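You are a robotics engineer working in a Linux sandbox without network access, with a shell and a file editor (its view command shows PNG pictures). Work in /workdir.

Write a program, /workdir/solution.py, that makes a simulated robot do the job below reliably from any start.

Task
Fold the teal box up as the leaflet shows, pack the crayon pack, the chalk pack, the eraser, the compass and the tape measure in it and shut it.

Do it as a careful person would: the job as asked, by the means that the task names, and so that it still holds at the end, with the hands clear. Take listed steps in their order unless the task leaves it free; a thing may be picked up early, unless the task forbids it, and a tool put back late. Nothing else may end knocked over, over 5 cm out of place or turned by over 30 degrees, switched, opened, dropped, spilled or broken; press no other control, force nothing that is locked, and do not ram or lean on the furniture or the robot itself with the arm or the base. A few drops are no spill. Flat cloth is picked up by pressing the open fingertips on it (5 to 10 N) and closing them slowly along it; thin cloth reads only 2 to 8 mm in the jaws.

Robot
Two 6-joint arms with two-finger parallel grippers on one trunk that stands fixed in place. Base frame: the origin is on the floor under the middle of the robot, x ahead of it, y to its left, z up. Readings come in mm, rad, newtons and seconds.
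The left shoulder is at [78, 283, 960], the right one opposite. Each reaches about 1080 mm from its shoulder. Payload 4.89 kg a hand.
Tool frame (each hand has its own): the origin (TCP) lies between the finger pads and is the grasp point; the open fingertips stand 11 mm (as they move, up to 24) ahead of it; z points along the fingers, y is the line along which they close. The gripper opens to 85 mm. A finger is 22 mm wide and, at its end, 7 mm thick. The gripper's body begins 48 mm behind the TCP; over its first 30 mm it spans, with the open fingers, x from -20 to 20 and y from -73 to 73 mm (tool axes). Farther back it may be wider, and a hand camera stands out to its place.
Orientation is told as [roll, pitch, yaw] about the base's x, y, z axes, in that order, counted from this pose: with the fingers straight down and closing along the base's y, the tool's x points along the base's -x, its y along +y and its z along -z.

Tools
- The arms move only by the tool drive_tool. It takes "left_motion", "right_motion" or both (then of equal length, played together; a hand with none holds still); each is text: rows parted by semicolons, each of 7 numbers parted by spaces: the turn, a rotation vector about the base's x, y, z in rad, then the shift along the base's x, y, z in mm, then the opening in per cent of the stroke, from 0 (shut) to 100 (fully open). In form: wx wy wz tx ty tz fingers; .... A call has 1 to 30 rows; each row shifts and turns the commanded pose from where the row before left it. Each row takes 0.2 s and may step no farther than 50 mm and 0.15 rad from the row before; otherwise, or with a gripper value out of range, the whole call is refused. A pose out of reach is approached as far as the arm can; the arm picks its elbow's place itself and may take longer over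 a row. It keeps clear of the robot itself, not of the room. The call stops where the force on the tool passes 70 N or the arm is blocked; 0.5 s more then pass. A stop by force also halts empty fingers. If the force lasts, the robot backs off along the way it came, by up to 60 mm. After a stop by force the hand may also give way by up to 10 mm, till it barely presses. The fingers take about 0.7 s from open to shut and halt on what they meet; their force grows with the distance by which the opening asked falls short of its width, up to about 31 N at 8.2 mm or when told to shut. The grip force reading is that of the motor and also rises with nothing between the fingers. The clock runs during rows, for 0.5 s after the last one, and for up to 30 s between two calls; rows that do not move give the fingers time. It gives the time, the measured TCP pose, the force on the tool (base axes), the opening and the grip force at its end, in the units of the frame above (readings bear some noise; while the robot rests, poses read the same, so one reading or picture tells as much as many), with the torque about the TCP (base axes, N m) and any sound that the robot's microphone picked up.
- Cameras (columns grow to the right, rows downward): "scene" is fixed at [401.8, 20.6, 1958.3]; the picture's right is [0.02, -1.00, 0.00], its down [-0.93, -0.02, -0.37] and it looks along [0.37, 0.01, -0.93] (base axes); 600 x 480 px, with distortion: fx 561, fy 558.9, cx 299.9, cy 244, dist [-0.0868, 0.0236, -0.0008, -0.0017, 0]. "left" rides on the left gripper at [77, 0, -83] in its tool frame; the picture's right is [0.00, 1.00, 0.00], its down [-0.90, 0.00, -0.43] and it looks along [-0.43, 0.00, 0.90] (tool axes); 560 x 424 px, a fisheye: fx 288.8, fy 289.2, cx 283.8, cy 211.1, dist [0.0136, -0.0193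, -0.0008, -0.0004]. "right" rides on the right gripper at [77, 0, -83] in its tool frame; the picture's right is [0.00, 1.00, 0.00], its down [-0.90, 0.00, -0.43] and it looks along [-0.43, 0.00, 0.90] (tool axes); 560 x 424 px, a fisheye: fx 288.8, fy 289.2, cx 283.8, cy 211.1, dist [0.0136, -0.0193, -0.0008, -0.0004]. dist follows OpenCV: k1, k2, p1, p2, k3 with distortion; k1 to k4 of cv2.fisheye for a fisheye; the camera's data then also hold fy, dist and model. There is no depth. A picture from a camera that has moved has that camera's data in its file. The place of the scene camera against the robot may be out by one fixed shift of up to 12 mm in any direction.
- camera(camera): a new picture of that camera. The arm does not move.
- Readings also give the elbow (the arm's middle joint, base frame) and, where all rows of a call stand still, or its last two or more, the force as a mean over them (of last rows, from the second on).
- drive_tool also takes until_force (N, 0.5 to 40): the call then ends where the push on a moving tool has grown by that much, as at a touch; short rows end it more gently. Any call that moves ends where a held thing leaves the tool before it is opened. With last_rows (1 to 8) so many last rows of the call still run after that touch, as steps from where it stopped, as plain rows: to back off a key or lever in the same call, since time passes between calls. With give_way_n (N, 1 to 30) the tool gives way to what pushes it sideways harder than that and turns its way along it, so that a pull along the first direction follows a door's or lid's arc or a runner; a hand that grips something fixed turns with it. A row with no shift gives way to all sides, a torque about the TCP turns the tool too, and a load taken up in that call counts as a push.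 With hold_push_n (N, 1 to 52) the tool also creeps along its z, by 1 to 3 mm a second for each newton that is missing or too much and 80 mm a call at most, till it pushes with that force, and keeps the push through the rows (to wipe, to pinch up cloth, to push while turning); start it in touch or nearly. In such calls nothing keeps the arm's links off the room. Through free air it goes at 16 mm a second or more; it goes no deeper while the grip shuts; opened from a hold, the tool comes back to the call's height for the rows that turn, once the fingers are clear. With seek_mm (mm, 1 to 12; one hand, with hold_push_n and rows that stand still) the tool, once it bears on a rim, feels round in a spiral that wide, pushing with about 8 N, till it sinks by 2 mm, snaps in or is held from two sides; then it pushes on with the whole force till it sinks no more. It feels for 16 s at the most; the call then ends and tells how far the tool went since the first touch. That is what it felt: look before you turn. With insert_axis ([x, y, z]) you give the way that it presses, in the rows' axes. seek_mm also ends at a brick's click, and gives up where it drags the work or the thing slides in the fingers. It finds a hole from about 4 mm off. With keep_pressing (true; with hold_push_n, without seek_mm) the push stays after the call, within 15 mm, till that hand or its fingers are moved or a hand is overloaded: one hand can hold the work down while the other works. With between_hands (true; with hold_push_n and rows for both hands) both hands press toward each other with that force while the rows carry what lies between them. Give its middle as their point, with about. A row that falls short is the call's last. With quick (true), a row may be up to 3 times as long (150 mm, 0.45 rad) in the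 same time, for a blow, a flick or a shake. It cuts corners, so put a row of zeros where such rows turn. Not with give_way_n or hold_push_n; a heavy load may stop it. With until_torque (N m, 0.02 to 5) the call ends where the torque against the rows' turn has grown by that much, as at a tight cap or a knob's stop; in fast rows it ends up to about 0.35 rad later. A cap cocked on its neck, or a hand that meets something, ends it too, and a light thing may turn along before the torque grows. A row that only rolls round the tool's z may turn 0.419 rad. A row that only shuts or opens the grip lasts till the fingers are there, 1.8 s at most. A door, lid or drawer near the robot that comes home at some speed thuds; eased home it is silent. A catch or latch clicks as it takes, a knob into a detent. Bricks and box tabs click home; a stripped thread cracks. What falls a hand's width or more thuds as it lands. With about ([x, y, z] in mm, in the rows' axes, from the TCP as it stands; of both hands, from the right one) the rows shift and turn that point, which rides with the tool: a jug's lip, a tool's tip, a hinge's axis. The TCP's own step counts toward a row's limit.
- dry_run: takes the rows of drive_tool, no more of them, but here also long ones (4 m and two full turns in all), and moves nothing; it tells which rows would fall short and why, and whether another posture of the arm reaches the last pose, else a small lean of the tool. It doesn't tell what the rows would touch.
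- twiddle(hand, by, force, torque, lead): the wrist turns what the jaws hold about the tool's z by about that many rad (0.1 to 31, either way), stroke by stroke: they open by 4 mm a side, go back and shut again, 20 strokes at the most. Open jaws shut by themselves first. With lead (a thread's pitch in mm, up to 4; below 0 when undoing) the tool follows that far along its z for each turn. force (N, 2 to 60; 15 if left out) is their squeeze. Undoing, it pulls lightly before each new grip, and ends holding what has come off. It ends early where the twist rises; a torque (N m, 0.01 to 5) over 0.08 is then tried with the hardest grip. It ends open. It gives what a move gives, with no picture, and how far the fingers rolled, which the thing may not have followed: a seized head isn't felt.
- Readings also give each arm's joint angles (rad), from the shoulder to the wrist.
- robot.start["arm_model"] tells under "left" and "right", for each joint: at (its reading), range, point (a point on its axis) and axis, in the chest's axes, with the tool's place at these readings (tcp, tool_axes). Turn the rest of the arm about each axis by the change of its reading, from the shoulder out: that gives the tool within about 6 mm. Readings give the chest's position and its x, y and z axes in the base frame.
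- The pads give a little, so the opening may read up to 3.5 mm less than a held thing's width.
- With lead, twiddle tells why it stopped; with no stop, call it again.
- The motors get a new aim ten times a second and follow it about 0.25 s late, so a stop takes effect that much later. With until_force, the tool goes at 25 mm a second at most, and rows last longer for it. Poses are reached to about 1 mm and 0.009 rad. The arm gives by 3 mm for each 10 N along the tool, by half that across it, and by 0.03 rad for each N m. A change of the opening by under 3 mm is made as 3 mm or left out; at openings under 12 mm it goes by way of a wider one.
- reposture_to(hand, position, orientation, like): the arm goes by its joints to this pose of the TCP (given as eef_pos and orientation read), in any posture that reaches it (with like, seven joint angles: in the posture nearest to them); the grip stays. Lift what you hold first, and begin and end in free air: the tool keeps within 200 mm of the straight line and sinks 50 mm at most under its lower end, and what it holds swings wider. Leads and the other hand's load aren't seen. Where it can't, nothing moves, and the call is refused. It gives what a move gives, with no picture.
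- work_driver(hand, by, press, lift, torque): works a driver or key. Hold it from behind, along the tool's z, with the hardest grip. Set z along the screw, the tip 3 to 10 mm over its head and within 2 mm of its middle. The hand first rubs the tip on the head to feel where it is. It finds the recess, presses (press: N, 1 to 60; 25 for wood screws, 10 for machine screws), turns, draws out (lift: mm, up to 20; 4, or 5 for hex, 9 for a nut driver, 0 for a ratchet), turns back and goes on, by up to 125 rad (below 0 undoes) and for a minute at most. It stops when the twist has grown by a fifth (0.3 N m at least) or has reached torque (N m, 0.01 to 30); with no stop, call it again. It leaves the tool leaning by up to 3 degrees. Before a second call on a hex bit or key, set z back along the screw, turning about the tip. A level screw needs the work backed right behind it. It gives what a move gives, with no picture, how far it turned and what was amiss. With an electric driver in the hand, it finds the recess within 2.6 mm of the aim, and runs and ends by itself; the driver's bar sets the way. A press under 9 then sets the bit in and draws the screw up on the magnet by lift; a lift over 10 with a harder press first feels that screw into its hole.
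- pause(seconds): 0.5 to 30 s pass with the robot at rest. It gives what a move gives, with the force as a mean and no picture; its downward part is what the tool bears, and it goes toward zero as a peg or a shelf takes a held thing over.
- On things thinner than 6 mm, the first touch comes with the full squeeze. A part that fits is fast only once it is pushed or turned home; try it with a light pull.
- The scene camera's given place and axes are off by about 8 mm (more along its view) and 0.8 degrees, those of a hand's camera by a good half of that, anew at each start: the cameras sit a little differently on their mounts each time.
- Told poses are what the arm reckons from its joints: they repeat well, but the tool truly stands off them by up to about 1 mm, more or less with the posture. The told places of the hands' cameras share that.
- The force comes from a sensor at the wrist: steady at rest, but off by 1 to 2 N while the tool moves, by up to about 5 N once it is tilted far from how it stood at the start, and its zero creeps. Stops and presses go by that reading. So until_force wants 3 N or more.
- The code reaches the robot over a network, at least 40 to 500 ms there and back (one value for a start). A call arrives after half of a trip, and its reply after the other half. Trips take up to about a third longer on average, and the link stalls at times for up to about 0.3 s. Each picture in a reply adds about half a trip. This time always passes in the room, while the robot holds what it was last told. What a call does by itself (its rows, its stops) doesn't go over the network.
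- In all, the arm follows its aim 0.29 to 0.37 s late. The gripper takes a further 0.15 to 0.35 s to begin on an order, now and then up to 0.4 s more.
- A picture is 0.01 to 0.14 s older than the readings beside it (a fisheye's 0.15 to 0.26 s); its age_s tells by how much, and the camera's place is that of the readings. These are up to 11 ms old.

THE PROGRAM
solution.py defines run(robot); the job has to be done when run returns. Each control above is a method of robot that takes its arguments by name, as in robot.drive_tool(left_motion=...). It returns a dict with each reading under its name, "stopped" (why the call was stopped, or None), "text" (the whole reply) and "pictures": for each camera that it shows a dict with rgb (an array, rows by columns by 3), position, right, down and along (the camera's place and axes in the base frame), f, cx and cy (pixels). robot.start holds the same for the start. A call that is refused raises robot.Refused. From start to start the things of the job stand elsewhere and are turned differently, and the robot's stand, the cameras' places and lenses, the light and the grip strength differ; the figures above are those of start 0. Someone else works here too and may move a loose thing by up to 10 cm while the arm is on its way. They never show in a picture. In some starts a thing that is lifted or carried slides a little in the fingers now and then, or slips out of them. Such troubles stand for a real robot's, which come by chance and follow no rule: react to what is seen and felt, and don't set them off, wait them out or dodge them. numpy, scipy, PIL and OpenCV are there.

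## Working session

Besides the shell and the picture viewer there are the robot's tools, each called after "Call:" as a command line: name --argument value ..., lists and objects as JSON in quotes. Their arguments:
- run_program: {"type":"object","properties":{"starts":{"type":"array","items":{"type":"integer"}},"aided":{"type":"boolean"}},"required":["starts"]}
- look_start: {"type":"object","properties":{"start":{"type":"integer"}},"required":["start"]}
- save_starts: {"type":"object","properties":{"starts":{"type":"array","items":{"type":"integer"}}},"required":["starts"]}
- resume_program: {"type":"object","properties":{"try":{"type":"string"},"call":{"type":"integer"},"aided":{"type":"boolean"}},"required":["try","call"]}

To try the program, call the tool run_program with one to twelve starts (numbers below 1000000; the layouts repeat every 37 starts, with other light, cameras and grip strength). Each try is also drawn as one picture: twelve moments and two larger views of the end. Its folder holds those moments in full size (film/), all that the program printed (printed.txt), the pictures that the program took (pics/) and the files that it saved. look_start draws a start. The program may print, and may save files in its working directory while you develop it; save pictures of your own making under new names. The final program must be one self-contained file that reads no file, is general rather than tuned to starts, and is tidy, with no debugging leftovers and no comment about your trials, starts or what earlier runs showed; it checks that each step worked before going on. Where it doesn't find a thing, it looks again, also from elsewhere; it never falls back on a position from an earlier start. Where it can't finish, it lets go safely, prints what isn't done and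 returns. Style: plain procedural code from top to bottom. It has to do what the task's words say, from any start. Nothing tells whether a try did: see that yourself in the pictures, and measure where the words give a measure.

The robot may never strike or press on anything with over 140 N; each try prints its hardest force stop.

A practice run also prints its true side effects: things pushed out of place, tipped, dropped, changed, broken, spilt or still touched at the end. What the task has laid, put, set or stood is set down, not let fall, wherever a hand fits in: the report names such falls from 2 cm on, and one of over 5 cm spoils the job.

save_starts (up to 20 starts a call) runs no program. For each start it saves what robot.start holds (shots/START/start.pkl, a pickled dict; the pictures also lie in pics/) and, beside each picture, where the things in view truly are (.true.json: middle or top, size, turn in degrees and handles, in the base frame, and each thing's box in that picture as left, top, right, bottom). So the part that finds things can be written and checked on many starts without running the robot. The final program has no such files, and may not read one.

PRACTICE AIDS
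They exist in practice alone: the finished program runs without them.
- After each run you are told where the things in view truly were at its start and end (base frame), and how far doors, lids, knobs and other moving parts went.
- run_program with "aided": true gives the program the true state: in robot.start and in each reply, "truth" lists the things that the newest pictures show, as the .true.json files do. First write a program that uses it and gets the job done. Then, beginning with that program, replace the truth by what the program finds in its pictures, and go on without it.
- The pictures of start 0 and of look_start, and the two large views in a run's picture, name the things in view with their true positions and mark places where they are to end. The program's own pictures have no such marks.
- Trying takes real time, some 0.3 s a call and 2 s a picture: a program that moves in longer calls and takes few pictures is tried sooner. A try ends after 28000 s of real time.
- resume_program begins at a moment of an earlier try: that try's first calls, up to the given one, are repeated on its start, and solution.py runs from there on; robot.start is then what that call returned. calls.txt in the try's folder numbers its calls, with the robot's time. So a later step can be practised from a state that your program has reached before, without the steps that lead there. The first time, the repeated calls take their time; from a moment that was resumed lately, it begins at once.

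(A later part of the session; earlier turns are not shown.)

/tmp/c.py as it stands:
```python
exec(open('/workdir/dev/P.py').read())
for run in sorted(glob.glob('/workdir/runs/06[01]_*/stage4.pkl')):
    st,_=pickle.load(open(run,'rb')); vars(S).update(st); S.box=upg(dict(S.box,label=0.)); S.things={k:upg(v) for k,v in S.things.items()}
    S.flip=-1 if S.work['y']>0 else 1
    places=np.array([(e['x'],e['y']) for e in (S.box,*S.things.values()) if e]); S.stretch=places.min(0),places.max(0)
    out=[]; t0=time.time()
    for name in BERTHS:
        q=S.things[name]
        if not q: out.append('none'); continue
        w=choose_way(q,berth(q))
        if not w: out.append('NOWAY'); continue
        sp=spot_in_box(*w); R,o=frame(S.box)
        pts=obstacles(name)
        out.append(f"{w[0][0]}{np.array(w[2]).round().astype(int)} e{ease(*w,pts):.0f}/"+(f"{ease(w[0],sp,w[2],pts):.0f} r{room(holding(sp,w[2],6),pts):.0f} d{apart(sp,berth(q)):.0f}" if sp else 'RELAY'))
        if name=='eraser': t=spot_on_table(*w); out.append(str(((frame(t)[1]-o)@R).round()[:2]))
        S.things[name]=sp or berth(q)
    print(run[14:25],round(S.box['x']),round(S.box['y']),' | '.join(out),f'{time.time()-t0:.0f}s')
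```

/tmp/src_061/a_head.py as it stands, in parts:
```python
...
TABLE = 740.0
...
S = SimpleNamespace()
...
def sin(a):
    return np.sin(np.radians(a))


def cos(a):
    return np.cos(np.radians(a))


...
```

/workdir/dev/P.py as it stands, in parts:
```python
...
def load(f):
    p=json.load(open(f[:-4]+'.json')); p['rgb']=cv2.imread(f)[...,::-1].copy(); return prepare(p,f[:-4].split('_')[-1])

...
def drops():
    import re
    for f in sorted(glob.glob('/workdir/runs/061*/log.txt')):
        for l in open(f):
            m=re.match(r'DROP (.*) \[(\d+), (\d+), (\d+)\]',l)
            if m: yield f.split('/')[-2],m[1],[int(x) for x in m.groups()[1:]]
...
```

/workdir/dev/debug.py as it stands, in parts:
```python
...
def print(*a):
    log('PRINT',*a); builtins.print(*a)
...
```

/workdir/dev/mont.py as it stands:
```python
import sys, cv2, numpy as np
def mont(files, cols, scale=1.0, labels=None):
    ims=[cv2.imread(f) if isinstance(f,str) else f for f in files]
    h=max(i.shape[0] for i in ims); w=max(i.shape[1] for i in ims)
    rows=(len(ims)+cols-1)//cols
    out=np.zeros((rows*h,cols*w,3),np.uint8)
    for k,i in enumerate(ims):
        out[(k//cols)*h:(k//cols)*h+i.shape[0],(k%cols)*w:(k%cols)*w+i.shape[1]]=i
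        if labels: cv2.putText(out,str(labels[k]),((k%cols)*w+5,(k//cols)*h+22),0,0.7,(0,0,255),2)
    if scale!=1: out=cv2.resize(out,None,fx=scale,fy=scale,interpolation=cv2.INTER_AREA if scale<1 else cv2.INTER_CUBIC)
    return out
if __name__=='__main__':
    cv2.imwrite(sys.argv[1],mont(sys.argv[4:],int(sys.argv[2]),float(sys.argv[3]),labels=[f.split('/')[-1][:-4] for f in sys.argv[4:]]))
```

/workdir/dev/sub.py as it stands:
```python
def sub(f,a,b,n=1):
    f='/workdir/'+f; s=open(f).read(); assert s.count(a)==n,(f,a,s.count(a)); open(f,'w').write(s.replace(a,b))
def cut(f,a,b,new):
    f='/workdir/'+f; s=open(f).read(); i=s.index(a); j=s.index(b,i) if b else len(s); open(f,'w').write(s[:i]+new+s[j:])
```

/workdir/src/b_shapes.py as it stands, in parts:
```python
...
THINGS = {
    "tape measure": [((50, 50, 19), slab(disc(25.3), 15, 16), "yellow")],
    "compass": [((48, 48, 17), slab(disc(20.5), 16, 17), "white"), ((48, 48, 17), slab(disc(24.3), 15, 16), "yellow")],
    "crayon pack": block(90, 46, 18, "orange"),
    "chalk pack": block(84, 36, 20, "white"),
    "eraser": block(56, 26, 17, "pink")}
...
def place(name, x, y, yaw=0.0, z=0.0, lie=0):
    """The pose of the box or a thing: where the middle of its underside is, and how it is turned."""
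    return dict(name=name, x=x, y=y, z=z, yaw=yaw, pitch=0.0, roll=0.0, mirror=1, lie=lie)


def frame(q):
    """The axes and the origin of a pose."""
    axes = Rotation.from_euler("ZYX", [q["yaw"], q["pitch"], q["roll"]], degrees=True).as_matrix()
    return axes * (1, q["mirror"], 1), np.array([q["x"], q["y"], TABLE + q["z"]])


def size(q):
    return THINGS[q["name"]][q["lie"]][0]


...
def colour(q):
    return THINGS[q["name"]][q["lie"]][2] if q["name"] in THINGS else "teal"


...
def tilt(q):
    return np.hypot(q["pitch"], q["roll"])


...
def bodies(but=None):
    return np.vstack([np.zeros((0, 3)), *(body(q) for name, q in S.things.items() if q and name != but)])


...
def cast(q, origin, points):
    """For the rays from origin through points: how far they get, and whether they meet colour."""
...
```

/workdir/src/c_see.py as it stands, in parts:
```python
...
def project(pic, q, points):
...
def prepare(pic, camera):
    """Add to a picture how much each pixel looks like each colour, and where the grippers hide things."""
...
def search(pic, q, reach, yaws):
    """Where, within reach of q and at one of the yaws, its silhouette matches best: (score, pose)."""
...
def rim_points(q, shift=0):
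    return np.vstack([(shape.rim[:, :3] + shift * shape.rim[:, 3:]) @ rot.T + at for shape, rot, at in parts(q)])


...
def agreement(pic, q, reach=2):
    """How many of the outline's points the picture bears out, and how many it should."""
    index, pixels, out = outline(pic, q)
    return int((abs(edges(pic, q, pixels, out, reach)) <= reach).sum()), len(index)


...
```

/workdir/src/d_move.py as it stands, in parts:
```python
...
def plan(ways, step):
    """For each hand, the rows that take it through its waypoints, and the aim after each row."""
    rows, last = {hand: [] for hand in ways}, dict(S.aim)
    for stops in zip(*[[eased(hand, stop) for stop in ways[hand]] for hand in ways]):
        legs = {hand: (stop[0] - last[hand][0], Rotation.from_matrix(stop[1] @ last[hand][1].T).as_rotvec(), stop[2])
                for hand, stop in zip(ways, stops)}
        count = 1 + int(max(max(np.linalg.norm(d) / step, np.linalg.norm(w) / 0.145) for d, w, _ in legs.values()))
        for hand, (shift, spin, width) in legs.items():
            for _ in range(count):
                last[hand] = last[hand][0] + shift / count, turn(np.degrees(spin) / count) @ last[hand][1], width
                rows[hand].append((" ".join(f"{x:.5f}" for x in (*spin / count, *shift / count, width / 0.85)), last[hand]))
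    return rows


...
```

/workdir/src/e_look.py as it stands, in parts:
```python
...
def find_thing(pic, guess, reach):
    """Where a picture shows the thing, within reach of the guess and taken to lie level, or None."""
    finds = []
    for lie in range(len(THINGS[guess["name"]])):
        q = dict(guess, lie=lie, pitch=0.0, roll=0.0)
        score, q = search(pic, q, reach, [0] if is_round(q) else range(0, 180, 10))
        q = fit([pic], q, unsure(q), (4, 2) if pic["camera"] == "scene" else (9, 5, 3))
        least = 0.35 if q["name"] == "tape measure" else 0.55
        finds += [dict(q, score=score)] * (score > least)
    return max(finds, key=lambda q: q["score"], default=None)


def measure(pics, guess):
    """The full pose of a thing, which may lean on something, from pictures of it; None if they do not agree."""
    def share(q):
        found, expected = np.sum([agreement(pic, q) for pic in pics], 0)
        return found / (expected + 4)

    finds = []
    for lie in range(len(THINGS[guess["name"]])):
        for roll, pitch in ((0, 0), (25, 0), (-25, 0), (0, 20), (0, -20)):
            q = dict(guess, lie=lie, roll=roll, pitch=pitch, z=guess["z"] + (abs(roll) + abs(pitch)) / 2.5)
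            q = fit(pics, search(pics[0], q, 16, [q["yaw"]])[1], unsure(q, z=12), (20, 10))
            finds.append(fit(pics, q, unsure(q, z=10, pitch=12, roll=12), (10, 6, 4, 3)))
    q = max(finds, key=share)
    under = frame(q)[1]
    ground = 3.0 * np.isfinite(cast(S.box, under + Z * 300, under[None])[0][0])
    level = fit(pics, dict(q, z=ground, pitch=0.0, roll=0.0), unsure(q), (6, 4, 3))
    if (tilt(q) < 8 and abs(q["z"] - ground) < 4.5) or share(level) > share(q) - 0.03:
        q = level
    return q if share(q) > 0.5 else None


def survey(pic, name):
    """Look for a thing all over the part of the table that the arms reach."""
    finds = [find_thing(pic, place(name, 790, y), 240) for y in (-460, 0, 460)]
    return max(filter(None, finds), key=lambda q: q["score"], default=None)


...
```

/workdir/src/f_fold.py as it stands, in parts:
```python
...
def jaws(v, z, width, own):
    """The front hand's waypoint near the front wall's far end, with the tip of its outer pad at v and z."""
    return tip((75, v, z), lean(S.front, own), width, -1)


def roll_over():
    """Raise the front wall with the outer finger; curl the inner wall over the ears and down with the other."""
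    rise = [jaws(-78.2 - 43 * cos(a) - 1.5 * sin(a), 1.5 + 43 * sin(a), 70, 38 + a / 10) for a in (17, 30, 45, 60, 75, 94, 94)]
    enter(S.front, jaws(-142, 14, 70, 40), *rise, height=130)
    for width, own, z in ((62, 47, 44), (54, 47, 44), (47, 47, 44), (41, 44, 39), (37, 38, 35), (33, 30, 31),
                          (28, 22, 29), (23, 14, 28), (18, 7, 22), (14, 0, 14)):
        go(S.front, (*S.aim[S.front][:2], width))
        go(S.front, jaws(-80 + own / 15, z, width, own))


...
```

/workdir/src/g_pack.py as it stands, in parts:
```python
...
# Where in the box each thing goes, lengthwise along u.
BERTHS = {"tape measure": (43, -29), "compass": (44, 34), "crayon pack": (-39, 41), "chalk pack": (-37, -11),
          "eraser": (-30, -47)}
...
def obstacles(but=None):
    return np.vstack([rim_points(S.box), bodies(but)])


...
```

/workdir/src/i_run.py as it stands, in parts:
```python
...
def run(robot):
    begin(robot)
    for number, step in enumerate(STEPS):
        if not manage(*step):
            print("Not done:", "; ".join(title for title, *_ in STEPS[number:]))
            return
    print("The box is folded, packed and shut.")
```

```bash
cd /workdir; cat > /tmp/b.py <<'E'
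exec(open('/workdir/dev/P.py').read())
for run,name,pics,t,S.box,S.things,S.mounts in pickle.load(open('/workdir/dev/drops.pkl','rb')):
    S.box['label']=0.
    pics=[prepare(p,p['camera']) for p in pics]; c=np.array(t['centre'])
    if np.linalg.norm(project(pics[0],{},c)-(280,180))>190: continue
    t0=time.time(); q=find_thing(pics[0],place(name,c[0]+30,c[1]-40),140)
    if not q: print(run[9:],name[:6],'NONE',t['tilt']); continue
    r=measure(pics[1:],q)
    if not r: print(run[9:],name[:6],'MEAS NONE',t['tilt']); continue
    R,o=frame(r); e=c-(o+R[:,2]*size(r)[2]/2)
    if np.linalg.norm(e)>2.5 or t['tilt']>3 or q['score']<.65 and name[0]!='t': print(run[9:],name[:6],f"T{t['tilt']} z{t['foot_top_z'][0]-740:.0f} s{q['score']:.2f} l{r['lie']} e{e.round(0)} t{tilt(r):.0f}",np.sum([agreement(p,r) for p in pics[1:]],0),f'{time.time()-t0:.1f}s')
E
python3 /tmp/b.py
```

```text
0 tape m T180 z0 s0.88 l0 e[-1. -0. -4.] t0 [68 72] 0.1s
0 eraser T180 z0 s0.89 l0 e[ 1.  1. -4.] t0 [58 59] 0.2s
1 chalk  T90 z3 s0.85 l1 e[ 0. -0.  0.] t0 [58 58] 0.2s
1 eraser NONE 180
10 tape m T0 z0 s0.54 l0 e[-1.  1. -4.] t0 [75 76] 0.1s
10 crayon T13 z3 s0.64 l0 e[ 0. -2. -0.] t14 [92 92] 0.2s
10 chalk  T30 z3 s0.56 l0 e[ 0. -0. -0.] t30 [63 64] 0.2s
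10 eraser T0 z0 s0.77 l0 e[  1.  -2. -14.] t53 [36 40] 0.2s
11 tape m T174 z-1 s0.82 l0 e[-0. -3. -0.] t0 [70 70] 0.1s
11 compas T180 z3 s0.91 l1 e[-2.  0. -0.] t0 [57 72] 0.1s
11 eraser T90 z0 s0.89 l0 e[-1. -1. -5.] t38 [56 56] 0.2s
12 tape m T0 z0 s0.55 l0 e[ 1.  0. -4.] t0 [61 74] 0.1s
12 crayon T180 z3 s0.91 l0 e[-1. -0.  0.] t0 [84 84] 0.2s
12 chalk  T37 z3 s0.60 l0 e[ 0. -1. -1.] t37 [84 84] 0.2s
12 eraser T0 z19 s0.75 l1 e[-0.  2. -5.] t20 [50 54] 0.2s
13 tape m T180 z0 s0.88 l0 e[ 2.  0. -4.] t0 [76 76] 0.1s
13 eraser T0 z0 s0.77 l0 e[ 2.  0. -8.] t34 [45 50] 0.2s
14 eraser T0 z0 s0.82 l0 e[-1.  4.  3.] t3 [52 59] 0.2s
3 tape m T180 z0 s0.83 l0 e[-1.  2. -4.] t0 [57 59] 0.1s
3 eraser T0 z0 s0.80 l0 e[ 1.  2. -4.] t0 [44 46] 0.2s
4 compas T0 z0 s0.88 l0 e[ 1. -1. -4.] t0 [38 38] 0.1s
4 crayon T26 z3 s0.75 l0 e[ 2. -1.  1.] t24 [74 80] 0.2s
4 eraser T0 z0 s0.83 l0 e[-0. -1. -4.] t0 [56 57] 0.2s
7 tape m T180 z3 s0.90 l0 e[ 2.  1. -0.] t0 [68 74] 0.1s
7 eraser T90 z0 s0.88 l1 e[ 1. -1. -3.] t0 [34 37] 0.2s
8 compas T180 z0 s0.90 l1 e[ 1. -0. -4.] t0 [62 74] 0.1s
8 chalk  T15 z4 s0.77 l0 e[-1. -1.  0.] t15 [78 78] 0.2s
8 eraser T180 z3 s0.93 l0 e[-1. -1. -0.] t0 [46 46] 0.2s
```

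```bash
cd /workdir/dev; python3 - <<'E'
from sub import *
sub('src/e_look.py','cast(S.box, under + Z * 300, under[None])','cast(S.box, under + (1, 2, 300), under[None])')
f='src/g_pack.py'
sub(f,'''    return np.vstack([rim_points(S.box), bodies(but)])''','''    points = np.vstack([rim_points(S.box), bodies(but)])
    return points[points[:, 2] > TABLE + 5]''')
sub(f,'"crayon pack": (-39, 41), "chalk pack": (-37, -11)','"crayon pack": (-39, 43), "chalk pack": (-37, -12)')
E
cd ..; python3 /tmp/c.py | head -7;  python3 /tmp/b.py
```

```text
060_start17 781 -122 r[  0   0 -18   2] e19/18 r10 d0 | r[  0   0 -18   2] e19/19 r11 d0 | l[ 0 16  0  2] e19/19 r11 d0 | l[0 0 0 2] e18/14 r4 d2 | r[90  0  0  2] e19/14 r3 d0 | [ -69. -258.] 1s
060_start2/ 761 -81 r[  0   0 -18   2] e19/18 r10 d0 | r[  0   0 -18   2] e19/19 r10 d0 | l[ 0 16  0  2] e14/19 r11 d0 | l[0 0 0 2] e18/14 r4 d2 | r[90  0  0  2] e19/14 r3 d0 | [   1. -278.] 2s
060_start5/ 772 -36 r[  0   0 -18   2] e19/18 r11 d0 | r[  0   0 -12   2] e19/19 r8 d0 | l[ 0 16  0  2] e19/19 r9 d0 | l[0 0 0 2] e18/14 r4 d2 | r[90  0  0  2] e18/14 r3 d0 | [ -32. -336.] 1s
060_start9/ 782 10 r[ 0  0 18  2] e19/19 r9 d0 | r[  0   0 -18   2] e19/18 r9 d0 | l[  0 -16   0   2] e18/19 r9 d0 | l[0 0 0 2] e18/14 r4 d2 | r[90  0  0  2] e19/14 r3 d0 | [  58. -342.] 2s
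061_start0/ 785 -17 r[  0   0 -18   2] e19/18 r10 d0 | r[  0   0 -18   2] e19/19 r10 d0 | l[ 0 16  0  2] e19/19 r11 d0 | l[0 0 0 2] e19/14 r4 d2 | r[90  0  0  2] e18/14 r3 d0 | [ 120. -251.] 1s
061_start1/ 767 129 r[  0   0 -18   2] e19/18 r8 d0 | r[ 0  0 18  2] e19/17 r8 d0 | l[  0 -16   0   2] e18/19 r9 d0 | l[0 0 0 2] e19/14 r4 d2 | r[90  0 -6  2] e18/12 r4 d2 | [122. 362.] 2s
061_start10 778 60 r[ 0  0 18  2] e18/19 r10 d0 | r[  0   0 -18   2] e19/18 r10 d0 | l[  0 -16   0   2] e19/19 r9 d0 | l[0 0 0 2] e19/14 r4 d2 | r[90  0  0  2] e19/14 r3 d0 | [ -59. -280.] 1s
0 tape m T180 z0 s0.88 l0 e[-2.  1. -0.] t0 [68 72] 0.1s
0 eraser T180 z0 s0.89 l0 e[ 1.  1. -0.] t0 [59 59] 0.2s
1 chalk  T90 z3 s0.85 l1 e[ 0. -0.  0.] t0 [58 58] 0.2s
1 eraser NONE 180
10 crayon T13 z3 s0.64 l0 e[ 0. -2. -0.] t14 [92 92] 0.2s
10 chalk  T30 z3 s0.56 l0 e[ 0. -0. -0.] t30 [63 64] 0.2s
10 eraser T0 z0 s0.77 l0 e[  1.  -2. -14.] t53 [36 40] 0.2s
11 tape m T174 z-1 s0.82 l0 e[-2. -2.  2.] t0 [60 70] 0.1s
11 compas T180 z3 s0.91 l1 e[-2.  0. -0.] t0 [57 72] 0.1s
11 eraser T90 z0 s0.89 l0 e[-1. -1. -5.] t38 [56 56] 0.2s
12 crayon T180 z3 s0.91 l0 e[-1. -0.  0.] t0 [84 84] 0.2s
12 chalk  T37 z3 s0.60 l0 e[ 0. -1. -1.] t37 [84 84] 0.2s
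12 eraser T0 z19 s0.75 l1 e[-0.  2. -5.] t20 [50 54] 0.2s
13 tape m T180 z0 s0.88 l0 e[ 1.  1. -0.] t0 [76 76] 0.1s
13 eraser T0 z0 s0.77 l0 e[ 2.  0. -8.] t34 [45 50] 0.2s
3 tape m T180 z0 s0.83 l0 e[-3.  3. -0.] t0 [58 60] 0.1s
4 crayon T26 z3 s0.75 l0 e[ 2. -1.  1.] t24 [74 80] 0.2s
7 tape m T180 z3 s0.90 l0 e[ 2.  1. -0.] t0 [68 74] 0.1s
7 eraser T90 z0 s0.88 l1 e[1. 1. 0.] t0 [36 37] 0.2s
8 compas T180 z0 s0.90 l1 e[ 1. -1. -0.] t0 [69 74] 0.1s
8 chalk  T15 z4 s0.77 l0 e[-1. -1.  0.] t15 [78 78] 0.2s
8 eraser T180 z3 s0.93 l0 e[-1. -1. -0.] t0 [46 46] 0.2s
```

```bash
cd /workdir; cat > /tmp/d.py <<'E'
exec(open('/workdir/dev/P.py').read())
res={n:[] for n in THINGS}
fs=[sorted(glob.glob(d+'/pics/*scene.png'))[1] for d in sorted(glob.glob('/workdir/runs/06[01]_*'))]+[f'/workdir/shots/{s}/pics/000_scene.png' for s in range(37)]
for f in fs:
    tf=f[:-4]+'.true.json'
    import os
    if not os.path.exists(tf): tf=f'/workdir/shots/{f.split("start")[1].split("/")[0]}/pics/000_scene.true.json'
    t=json.load(open(tf)); t={x['name']:x for x in (t['things'] if isinstance(t,dict) else t)}
    pic=load(f); S.things=dict.fromkeys(THINGS)
    for n in THINGS:
        q=S.things[n]=survey(pic,n)
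        if n not in t: continue
        e=q and np.hypot(q['x']-t[n]['centre'][0],q['y']-t[n]['centre'][1])
        if not q or e>45 or q['lie']: print(f[9:30],n,q and (round(q['score'],2),round(e),q['lie']))
        else: res[n].append(round(q['score'],2))
for n in res: print(n,sorted(res[n])[:8],np.median(res[n]))
E
python3 /tmp/d.py
```

```text
runs/061_start11/pics eraser None
runs/061_start14/pics tape measure None
shots/0/pics/000_scen crayon pack (0.55, 27, 1)
shots/2/pics/000_scen chalk pack (0.63, 480, 0)
shots/4/pics/000_scen chalk pack (0.59, 951, 0)
shots/4/pics/000_scen eraser None
shots/8/pics/000_scen chalk pack (0.62, 791, 1)
shots/9/pics/000_scen tape measure None
shots/9/pics/000_scen compass None
shots/9/pics/000_scen eraser None
shots/11/pics/000_sce compass (0.57, 107, 0)
shots/11/pics/000_sce eraser None
shots/14/pics/000_sce tape measure None
shots/15/pics/000_sce tape measure None
shots/15/pics/000_sce chalk pack (0.65, 45, 0)
shots/16/pics/000_sce eraser None
shots/18/pics/000_sce chalk pack (0.7, 463, 0)
shots/20/pics/000_sce eraser None
shots/23/pics/000_sce crayon pack None
shots/23/pics/000_sce chalk pack (0.62, 83, 0)
shots/26/pics/000_sce chalk pack (0.71, 300, 0)
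shots/27/pics/000_sce crayon pack None
shots/28/pics/000_sce chalk pack (0.58, 249, 1)
shots/32/pics/000_sce crayon pack None
shots/33/pics/000_sce chalk pack (0.66, 851, 1)
shots/36/pics/000_sce crayon pack None
shots/36/pics/000_sce chalk pack (0.63, 712, 0)
tape measure [0.38, 0.39, 0.39, 0.4, 0.41, 0.41, 0.42, 0.42] 0.47
compass [0.57, 0.63, 0.71, 0.74, 0.8, 0.83, 0.83, 0.83] 0.86
crayon pack [0.58, 0.58, 0.59, 0.59, 0.59, 0.6, 0.63, 0.64] 0.705
chalk pack [0.55, 0.63, 0.64, 0.65, 0.65, 0.65, 0.66, 0.66] 0.74
eraser [0.58, 0.58, 0.63, 0.63, 0.66, 0.66, 0.67, 0.68] 0.72
```

```bash
cd /workdir; cat > /tmp/e.py <<'E'
exec(open('/workdir/dev/P.py').read())
ims=[]
for f,n in ((sorted(glob.glob('runs/061_start11/pics/*scene.png'))[1],'eraser'),(sorted(glob.glob('runs/061_start14/pics/*scene.png'))[1],'tape measure'),('shots/15/pics/000_scene.png','tape measure'),('shots/9/pics/000_scene.png','tape measure')):
    s=f.split('start')[1].split('/')[0] if 'start' in f else f.split('/')[1]
    t=json.load(open(f'shots/{s}/pics/000_scene.true.json')); t={x['name']:x for x in (t['things'] if isinstance(t,dict) else t)}[n]
    pic=load(f); u,v=project(pic,{},np.array(t['centre'])).astype(int); q=place(n,*t['centre'][:2])
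    print(f,search(pic,q,60,range(0,180,10))[0], pic['rgb'][v-1:v+2,u-6:u+7:3].mean(0).round().tolist())
    c=lambda im:cv2.resize(im[v-30:v+30,u-30:u+30],None,fx=4,fy=4,interpolation=cv2.INTER_NEAREST)
    ims.append(np.vstack([c(pic['rgb'][...,::-1]),c(cv2.cvtColor((pic['like'][colour(q)]*255).astype(np.uint8),cv2.COLOR_GRAY2BGR))]))
cv2.imwrite('v/a.png',np.hstack(ims))
E
python3 /tmp/e.py
```

```text
runs/061_start11/pics/002_scene.png 0.31923115253448486 [[235.0, 219.0, 226.0], [224.0, 217.0, 223.0], [240.0, 231.0, 237.0], [240.0, 230.0, 235.0], [224.0, 205.0, 202.0]]
runs/061_start14/pics/002_scene.png 0.30657386779785156 [[208.0, 194.0, 70.0], [243.0, 243.0, 132.0], [210.0, 218.0, 187.0], [211.0, 223.0, 214.0], [230.0, 242.0, 236.0]]
shots/15/pics/000_scene.png 0.20737825334072113 [[114.0, 83.0, 52.0], [112.0, 76.0, 20.0], [159.0, 120.0, 42.0], [171.0, 133.0, 52.0], [175.0, 137.0, 75.0]]
shots/9/pics/000_scene.png 1.2040520405660676e-17 [[4.0, 3.0, 3.0], [3.0, 2.0, 2.0], [144.0, 138.0, 143.0], [208.0, 204.0, 212.0], [216.0, 212.0, 221.0]]
```

View /workdir/v/a.png

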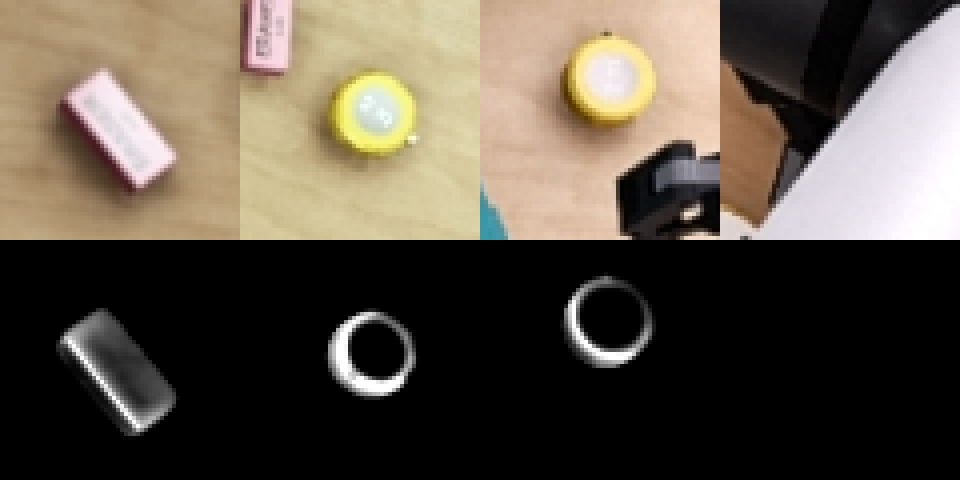

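```bash
cd /workdir/dev; python3 - <<'E'
from sub import *
sub('src/e_look.py','''        least = 0.35 if q["name"] == "tape measure" else 0.55
        finds += [dict(q, score=score)] * (score > least)
''','''        if score > (0.45 if colour(q) == "white" else 0.2):
            finds.append(dict(q, score=score))
''')
sub('src/d_move.py','''                rows[hand].append((" ".join(f"{x:.5f}" for x in (*spin / count, *shift / count, width / 0.85)), last[hand]))''',
'''                row = " ".join(f"{x:.5f}" for x in (*spin / count, *shift / count, width / 0.85))
                rows[hand].append((row, last[hand]))''')
sub('src/f_fold.py','''    rise = [jaws(-78.2 - 43 * cos(a) - 1.5 * sin(a), 1.5 + 43 * sin(a), 70, 38 + a / 10) for a in (17, 30, 45, 60, 75, 94, 94)]''',
'''    rise = [jaws(-78.2 - 43 * cos(a) - 1.5 * sin(a), 1.5 + 43 * sin(a), 70, 38 + a / 10)
            for a in (17, 30, 45, 60, 75, 94, 94)]''')
E
cd ..; python3 /tmp/d.py | grep -v ^shots; dev/b 9
```

```text
tape measure [0.2, 0.31, 0.38, 0.39, 0.39, 0.4, 0.41, 0.41] 0.46
compass [0.57, 0.63, 0.71, 0.74, 0.8, 0.83, 0.83, 0.83] 0.86
crayon pack [0.37, 0.52, 0.58, 0.58, 0.59, 0.59, 0.59, 0.6] 0.7
chalk pack [0.55, 0.63, 0.64, 0.65, 0.65, 0.65, 0.66, 0.66] 0.74
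eraser [0.32, 0.33, 0.47, 0.48, 0.58, 0.58, 0.63, 0.63] 0.72
```

Call:
run_program --starts '[6,14,11,1,15,13]' --aided true

```text
start 6: the program ran to its end; ended at 870 s after 411 calls; force stops 0; side effects: none; picture: runs/062_start6/film.png
truly, at the start (base frame, mm): teal box middle [793.0, -40.0, 741.0], turned 23.0 degrees; crayon pack middle [949.0, 448.0, 749.0], turned 108.0 degrees; teal box inside top [793.0, -39.0, 743.0], turned 23.0 degrees; chalk pack middle [731.0, 447.0, 750.0], turned -179.0 degrees; eraser middle [834.0, -279.0, 748.0], turned 164.0 degrees; compass middle [957.0, -254.0, 748.0], turned -172.0 degrees; tape measure middle [821.0, -354.0, 749.0], turned -135.0 degrees; teal box left front ear middle [718.0, -184.0, 741.0], turned to -0.0 degrees (shut 90.0, open 0.0); teal box lid flap middle [681.0, 224.0, 741.0], turned to 0.0 degrees (shut 90.0, open 0.0); teal box left lid wing middle [609.0, 98.0, 741.0], turned to 0.0 degrees (shut 90.0, open 0.0); teal box inner wall middle [854.0, -183.0, 741.0], turned to -0.0 degrees (shut 90.0, open 0.0); teal box left side middle [678.0, -89.0, 741.0], turned to 0.0 degrees (shut 90.0, open 0.0); teal box wall top middle [843.0, -158.0, 741.0], turned to -0.0 degrees (shut 90.0, open 0.0); teal box lid middle [716.0, 140.0, 741.0], turned to -0.0 degrees (shut 90.0, open 0.0); teal box front wall middle [833.0, -133.0, 741.0], turned to -0.0 degrees (shut 90.0, open 0.0); teal box left back ear middle [639.0, 3.0, 741.0], turned to 0.0 degrees (shut 90.0, open 0.0)
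truly, at the end (base frame, mm): teal box middle [782.0, -30.0, 741.0], turned -1.0 degrees; crayon pack middle [741.0, 15.0, 752.0], turned -180.0 degrees; teal box inside top [782.0, -28.0, 743.0], turned -1.0 degrees; chalk pack middle [744.0, -43.0, 753.0], turned 180.0 degrees; eraser middle [751.0, -76.0, 751.0], turned 179.0 degrees; compass middle [827.0, 5.0, 751.0], turned -128.0 degrees; tape measure middle [823.0, -59.0, 752.0], turned 165.0 degrees
truly, parts that move: teal box left front ear turns from 90 (shut) to 0 (open) degrees: -0 at the start, -29.3 to 152.2 on the way, 89.6 at the end; teal box lid flap turns from 90 (shut) to 0 (open) degrees: 0 at the start, 0 to 105.1 on the way, 86.7 at the end; teal box left lid wing turns from 90 (shut) to 0 (open) degrees: 0 at the start, 0 to 158 on the way, 93.2 at the end; teal box inner wall turns from 90 (shut) to 0 (open) degrees: -0 at the start, -0 to 136.5 on the way, 94.4 at the end; teal box left side turns from 90 (shut) to 0 (open) degrees: 0 at the start, 0 to 147 on the way, 89.3 at the end; teal box wall top turns from 90 (shut) to 0 (open) degrees: -0 at the start, -0 to 85.6 on the way, 84.7 at the end; teal box lid turns from 90 (shut) to 0 (open) degrees: -0 at the start, -0.4 to 92.9 on the way, 92.9 at the end; teal box front wall turns from 90 (shut) to 0 (open) degrees: -0 at the start, -0.2 to 90.6 on the way, 89.4 at the end

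start 14: the program ran to its end; ended at 973 s after 460 calls; force stops 1, the hardest at 70 N; side effects: none; picture: runs/062_start14/film.png
truly, at the start (base frame, mm): teal box middle [767.0, 144.0, 741.0], turned -9.0 degrees; crayon pack middle [866.0, 533.0, 749.0], turned -82.0 degrees; teal box inside top [767.0, 145.0, 743.0], turned -9.0 degrees; chalk pack middle [720.0, 542.0, 750.0], turned 71.0 degrees; eraser middle [723.0, -141.0, 748.0], turned 16.0 degrees; compass middle [912.0, -263.0, 748.0], turned -17.0 degrees; tape measure middle [699.0, -221.0, 749.0], turned -101.0 degrees; teal box left lid wing middle [685.0, 359.0, 741.0], turned to 0.0 degrees (shut 90.0, open 0.0); teal box left front ear middle [627.0, 63.0, 741.0], turned to -0.0 degrees (shut 90.0, open 0.0); teal box left back ear middle [659.0, 263.0, 741.0], turned to 0.0 degrees (shut 90.0, open 0.0); teal box inner wall middle [742.0, -9.0, 741.0], turned to -0.0 degrees (shut 90.0, open 0.0); teal box lid middle [798.0, 338.0, 741.0], turned to 0.0 degrees (shut 90.0, open 0.0); teal box lid flap middle [813.0, 427.0, 741.0], turned to 0.0 degrees (shut 90.0, open 0.0); teal box wall top middle [746.0, 17.0, 741.0], turned to -0.0 degrees (shut 90.0, open 0.0); teal box front wall middle [751.0, 44.0, 741.0], turned to -0.0 degrees (shut 90.0, open 0.0); teal box back wall middle [783.0, 243.0, 741.0], turned to -0.0 degrees (shut 90.0, open 0.0)
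truly, at the end (base frame, mm): teal box middle [765.0, 22.0, 741.0], turned -2.0 degrees; crayon pack middle [805.0, 64.0, 752.0], turned 180.0 degrees; teal box inside top [765.0, 24.0, 743.0], turned -2.0 degrees; chalk pack middle [801.0, 7.0, 753.0], turned -2.0 degrees; eraser middle [792.0, -25.0, 751.0], turned -2.0 degrees; compass middle [721.0, 29.0, 751.0], turned 101.0 degrees; tape measure middle [721.0, -21.0, 752.0], turned -56.0 degrees; teal box left lid wing middle [671.0, 127.0, 849.0], turned to 93.0 degrees (shut 90.0, open 0.0)
truly, parts that move: teal box left lid wing turns from 90 (shut) to 0 (open) degrees: 0 at the start, 0 to 158.6 on the way, 93 at the end; teal box left front ear turns from 90 (shut) to 0 (open) degrees: -0 at the start, -36.8 to 151.8 on the way, 89.6 at the end; teal box left back ear turns from 90 (shut) to 0 (open) degrees: 0 at the start, -36.7 to 148.5 on the way, 86 at the end; teal box inner wall turns from 90 (shut) to 0 (open) degrees: -0 at the start, -0 to 139.3 on the way, 85.8 at the end; teal box lid turns from 90 (shut) to 0 (open) degrees: 0 at the start, -0.4 to 87.7 on the way, 42.9 at the end; teal box lid flap turns from 90 (shut) to 0 (open) degrees: 0 at the start, 0 to 137.7 on the way, 48.4 at the end; teal box wall top turns from 90 (shut) to 0 (open) degrees: -0 at the start, -0 to 95.1 on the way, 93.4 at the end; teal box front wall turns from 90 (shut) to 0 (open) degrees: -0 at the start, -0.2 to 90.7 on the way, 89.4 at the end
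Trouble in folding the sides: stopped in row 5 (right hand): the force on the tool passed its limit at 70 N (the readings are from after the stop); the commanded pose is now the measured one.
Trouble in shutting the lid: the lid is not shut.
Trouble in shutting the lid: the box is not to be seen as it should be.
Trouble in shutting the lid: the box is not to be seen as it should be.
Not done shutting the lid

start 11: the program ran to its end; ended at 813 s after 383 calls; force stops 0; side effects: none; picture: runs/062_start11/film.png
truly, at the start (base frame, mm): teal box middle [760.0, -20.0, 741.0], turned -9.0 degrees; crayon pack middle [856.0, 426.0, 749.0], turned -106.0 degrees; teal box inside top [760.0, -18.0, 743.0], turned -9.0 degrees; chalk pack middle [751.0, 361.0, 750.0], turned 177.0 degrees; eraser middle [767.0, -315.0, 748.0], turned 44.0 degrees; compass middle [808.0, -407.0, 748.0], turned 86.0 degrees; tape measure middle [905.0, -232.0, 749.0], turned -60.0 degrees; teal box inner wall middle [736.0, -173.0, 741.0], turned to -0.0 degrees (shut 90.0, open 0.0); teal box left lid wing middle [676.0, 194.0, 741.0], turned to 0.0 degrees (shut 90.0, open 0.0); teal box wall top middle [740.0, -147.0, 741.0], turned to -0.0 degrees (shut 90.0, open 0.0); teal box left back ear middle [651.0, 98.0, 741.0], turned to 0.0 degrees (shut 90.0, open 0.0); teal box front wall middle [744.0, -120.0, 741.0], turned to -0.0 degrees (shut 90.0, open 0.0); teal box left front ear middle [620.0, -102.0, 741.0], turned to -0.0 degrees (shut 90.0, open 0.0); teal box lid middle [789.0, 174.0, 741.0], turned to 0.0 degrees (shut 90.0, open 0.0); teal box lid flap middle [803.0, 264.0, 741.0], turned to 0.0 degrees (shut 90.0, open 0.0); teal box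 right front ear middle [868.0, -140.0, 741.0], turned to -0.0 degrees (shut 90.0, open 0.0)
truly, at the end (base frame, mm): teal box middle [768.0, -34.0, 741.0], turned 0.0 degrees; crayon pack middle [731.0, 13.0, 752.0], turned 180.0 degrees; teal box inside top [768.0, -33.0, 743.0], turned 0.0 degrees; chalk pack middle [732.0, -46.0, 753.0], turned 180.0 degrees; eraser middle [737.0, -84.0, 751.0], turned 179.0 degrees; compass middle [813.0, -2.0, 751.0], turned 145.0 degrees; tape measure middle [812.0, -65.0, 752.0], turned -136.0 degrees
truly, parts that move: teal box inner wall turns from 90 (shut) to 0 (open) degrees: -0 at the start, -0 to 136.3 on the way, 87 at the end; teal box left lid wing turns from 90 (shut) to 0 (open) degrees: 0 at the start, 0 to 160.3 on the way, 94.2 at the end; teal box wall top turns from 90 (shut) to 0 (open) degrees: -0 at the start, -0 to 95 on the way, 92.5 at the end; teal box left back ear turns from 90 (shut) to 0 (open) degrees: 0 at the start, -47.7 to 146.2 on the way, 89.4 at the end; teal box front wall turns from 90 (shut) to 0 (open) degrees: -0 at the start, -0.2 to 90.7 on the way, 89.4 at the end; teal box left front ear turns from 90 (shut) to 0 (open) degrees: -0 at the start, -47.8 to 150.5 on the way, 89.6 at the end; teal box lid turns from 90 (shut) to 0 (open) degrees: 0 at the start, -0.4 to 92.9 on the way, 92.9 at the end; teal box lid flap turns from 90 (shut) to 0 (open) degrees: 0 at the start, 0 to 100.5 on the way, 86.4 at the end

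start 1: the program ran to its end; ended at 824 s after 399 calls; force stops 0; side effects: none; picture: runs/062_start1/film.png
truly, at the start (base frame, mm): teal box middle [757.0, 161.0, 741.0], turned 167.0 degrees; crayon pack middle [825.0, 525.0, 749.0], turned -99.0 degrees; teal box inside top [756.0, 159.0, 743.0], turned 167.0 degrees; chalk pack middle [751.0, 432.0, 750.0], turned 9.0 degrees; eraser middle [909.0, -176.0, 748.0], turned -11.0 degrees; compass middle [835.0, -229.0, 748.0], turned -98.0 degrees; tape measure middle [680.0, -302.0, 749.0], turned -136.0 degrees; teal box right front ear middle [658.0, 290.0, 741.0], turned to -0.0 degrees (shut 90.0, open 0.0); teal box right side middle [634.0, 190.0, 741.0], turned to 0.0 degrees (shut 90.0, open 0.0); teal box front wall middle [780.0, 259.0, 741.0], turned to -0.0 degrees (shut 90.0, open 0.0); teal box right back ear middle [611.0, 92.0, 741.0], turned to 0.0 degrees (shut 90.0, open 0.0); teal box wall top middle [786.0, 286.0, 741.0], turned to -0.0 degrees (shut 90.0, open 0.0); teal box inner wall middle [792.0, 312.0, 741.0], turned to 0.0 degrees (shut 90.0, open 0.0); teal box back wall middle [733.0, 63.0, 741.0], turned to -0.0 degrees (shut 90.0, open 0.0); teal box lid flap middle [690.0, -119.0, 741.0], turned to 0.0 degrees (shut 90.0, open 0.0); teal box right lid wing middle [598.0, -6.0, 741.0], turned to 0.0 degrees (shut 90.0, open 0.0)
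truly, at the end (base frame, mm): teal box middle [768.0, 131.0, 741.0], turned -180.0 degrees; teal box inside top [768.0, 130.0, 743.0], turned -180.0 degrees
truly, parts that move: teal box right front ear turns from 90 (shut) to 0 (open) degrees: -0 at the start, -38.8 to 149.6 on the way, 89.6 at the end; teal box right side turns from 90 (shut) to 0 (open) degrees: 0 at the start, 0 to 149.2 on the way, 90.2 at the end; teal box front wall turns from 90 (shut) to 0 (open) degrees: -0 at the start, -0 to 90.7 on the way, 89.4 at the end; teal box right back ear turns from 90 (shut) to 0 (open) degrees: 0 at the start, -38.7 to 149.4 on the way, 89.4 at the end; teal box wall top turns from 90 (shut) to 0 (open) degrees: -0 at the start, -0 to 95.1 on the way, 92.1 at the end; teal box inner wall turns from 90 (shut) to 0 (open) degrees: 0 at the start, 0 to 140.1 on the way, 87.4 at the end; teal box back wall turns from 90 (shut) to 0 (open) degrees: -0 at the start, -0.8 to 90.5 on the way, 87.4 at the end; teal box lid flap turns from 90 (shut) to 0 (open) degrees: 0 at the start, 0 to 103.2 on the way, 85.9 at the end

start 15: the program ran to its end; ended at 844 s after 394 calls; force stops 0; side effects: none; picture: runs/062_start15/film.png
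truly, at the start (base frame, mm): teal box middle [772.0, -36.0, 741.0], turned 18.0 degrees; crayon pack middle [714.0, 339.0, 749.0], turned -24.0 degrees; teal box inside top [772.0, -35.0, 743.0], turned 18.0 degrees; chalk pack middle [857.0, 415.0, 750.0], turned -174.0 degrees; eraser middle [719.0, -295.0, 748.0], turned -93.0 degrees; compass middle [756.0, -404.0, 748.0], turned -100.0 degrees; tape measure middle [860.0, -289.0, 749.0], turned -3.0 degrees; teal box left front ear middle [684.0, -172.0, 741.0], turned to -0.0 degrees (shut 90.0, open 0.0); teal box inner wall middle [819.0, -184.0, 741.0], turned to -0.0 degrees (shut 90.0, open 0.0); teal box wall top middle [811.0, -159.0, 741.0], turned to -0.0 degrees (shut 90.0, open 0.0); teal box left lid wing middle [602.0, 119.0, 741.0], turned to 0.0 degrees (shut 90.0, open 0.0); teal box front wall middle [803.0, -133.0, 741.0], turned to -0.0 degrees (shut 90.0, open 0.0); teal box left back ear middle [622.0, 21.0, 741.0], turned to 0.0 degrees (shut 90.0, open 0.0); teal box left side middle [652.0, -74.0, 741.0], turned to 0.0 degrees (shut 90.0, open 0.0); teal box lid flap middle [686.0, 238.0, 741.0], turned to 0.0 degrees (shut 90.0, open 0.0); teal box lid middle [713.0, 151.0, 741.0], turned to 0.0 degrees (shut 90.0, open 0.0)
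truly, at the end (base frame, mm): teal box middle [780.0, -68.0, 741.0], turned -2.0 degrees; crayon pack middle [742.0, -24.0, 766.0], turned -2.0 degrees; teal box inside top [780.0, -66.0, 743.0], turned -2.0 degrees; chalk pack middle [743.0, -78.0, 753.0], turned 178.0 degrees; eraser middle [748.0, -116.0, 751.0], turned -2.0 degrees; compass middle [825.0, -35.0, 751.0], turned -56.0 degrees; tape measure middle [822.0, -101.0, 752.0], turned -79.0 degrees
truly, parts that move: teal box left front ear turns from 90 (shut) to 0 (open) degrees: -0 at the start, -40.7 to 151.6 on the way, 89.6 at the end; teal box inner wall turns from 90 (shut) to 0 (open) degrees: -0 at the start, -0 to 140 on the way, 88 at the end; teal box wall top turns from 90 (shut) to 0 (open) degrees: -0 at the start, -0 to 95 on the way, 91.5 at the end; teal box left lid wing turns from 90 (shut) to 0 (open) degrees: 0 at the start, 0 to 160 on the way, 94 at the end; teal box front wall turns from 90 (shut) to 0 (open) degrees: -0 at the start, -0.2 to 90.7 on the way, 89.4 at the end; teal box left back ear turns from 90 (shut) to 0 (open) degrees: 0 at the start, -40.6 to 150 on the way, 89.4 at the end; teal box left side turns from 90 (shut) to 0 (open) degrees: 0 at the start, 0 to 149.6 on the way, 90.2 at the end; teal box lid flap turns from 90 (shut) to 0 (open) degrees: 0 at the start, 0 to 107 on the way, 88.3 at the end

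start 13: the program ran to its end; ended at 875 s after 434 calls; force stops 0; side effects: none; picture: runs/062_start13/film.png
truly, at the start (base frame, mm): teal box middle [802.0, -86.0, 741.0], turned -15.0 degrees; crayon pack middle [840.0, 432.0, 749.0], turned 133.0 degrees; teal box inside top [802.0, -84.0, 743.0], turned -15.0 degrees; chalk pack middle [702.0, 296.0, 750.0], turned 61.0 degrees; eraser middle [782.0, -374.0, 748.0], turned -37.0 degrees; compass middle [961.0, -472.0, 748.0], turned 77.0 degrees; tape measure middle [923.0, -298.0, 749.0], turned 31.0 degrees; teal box left back ear middle [708.0, 44.0, 741.0], turned to 0.0 degrees (shut 90.0, open 0.0); teal box left lid wing middle [744.0, 137.0, 741.0], turned to 0.0 degrees (shut 90.0, open 0.0); teal box left side middle [681.0, -52.0, 741.0], turned to 0.0 degrees (shut 90.0, open 0.0); teal box left front ear middle [654.0, -151.0, 741.0], turned to -0.0 degrees (shut 90.0, open 0.0); teal box back wall middle [829.0, 12.0, 741.0], turned to -0.0 degrees (shut 90.0, open 0.0); teal box lid middle [854.0, 104.0, 741.0], turned to 0.0 degrees (shut 90.0, open 0.0); teal box inner wall middle [761.0, -235.0, 741.0], turned to -0.0 degrees (shut 90.0, open 0.0); teal box wall top middle [768.0, -209.0, 741.0], turned to -0.0 degrees (shut 90.0, open 0.0); teal box lid flap middle [879.0, 191.0, 741.0], turned to 0.0 degrees (shut 90.0, open 0.0)
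truly, at the end (base frame, mm): teal box middle [781.0, -85.0, 741.0], turned -1.0 degrees; crayon pack middle [740.0, -42.0, 752.0], turned 178.0 degrees; teal box inside top [781.0, -83.0, 743.0], turned -1.0 degrees; chalk pack middle [745.0, -96.0, 753.0], turned -1.0 degrees; eraser middle [750.0, -129.0, 751.0], turned -1.0 degrees; compass middle [824.0, -51.0, 751.0], turned 136.0 degrees; tape measure middle [823.0, -116.0, 752.0], turned -46.0 degrees
truly, parts that move: teal box left back ear turns from 90 (shut) to 0 (open) degrees: 0 at the start, -28.6 to 146.9 on the way, 89.4 at the end; teal box left lid wing turns from 90 (shut) to 0 (open) degrees: 0 at the start, 0 to 158.3 on the way, 93.4 at the end; teal box left side turns from 90 (shut) to 0 (open) degrees: 0 at the start, 0 to 146.9 on the way, 89.5 at the end; teal box left front ear turns from 90 (shut) to 0 (open) degrees: -0 at the start, -28.6 to 151.3 on the way, 89.6 at the end; teal box back wall turns from 90 (shut) to 0 (open) degrees: -0 at the start, -0.3 to 90.5 on the way, 87.4 at the end; teal box lid turns from 90 (shut) to 0 (open) degrees: 0 at the start, -0.4 to 93.2 on the way, 93.2 at the end; teal box inner wall turns from 90 (shut) to 0 (open) degrees: -0 at the start, -0 to 139.9 on the way, 87.5 at the end; teal box wall top turns from 90 (shut) to 0 (open) degrees: -0 at the start, -0 to 95 on the way, 91.8 at the end
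```

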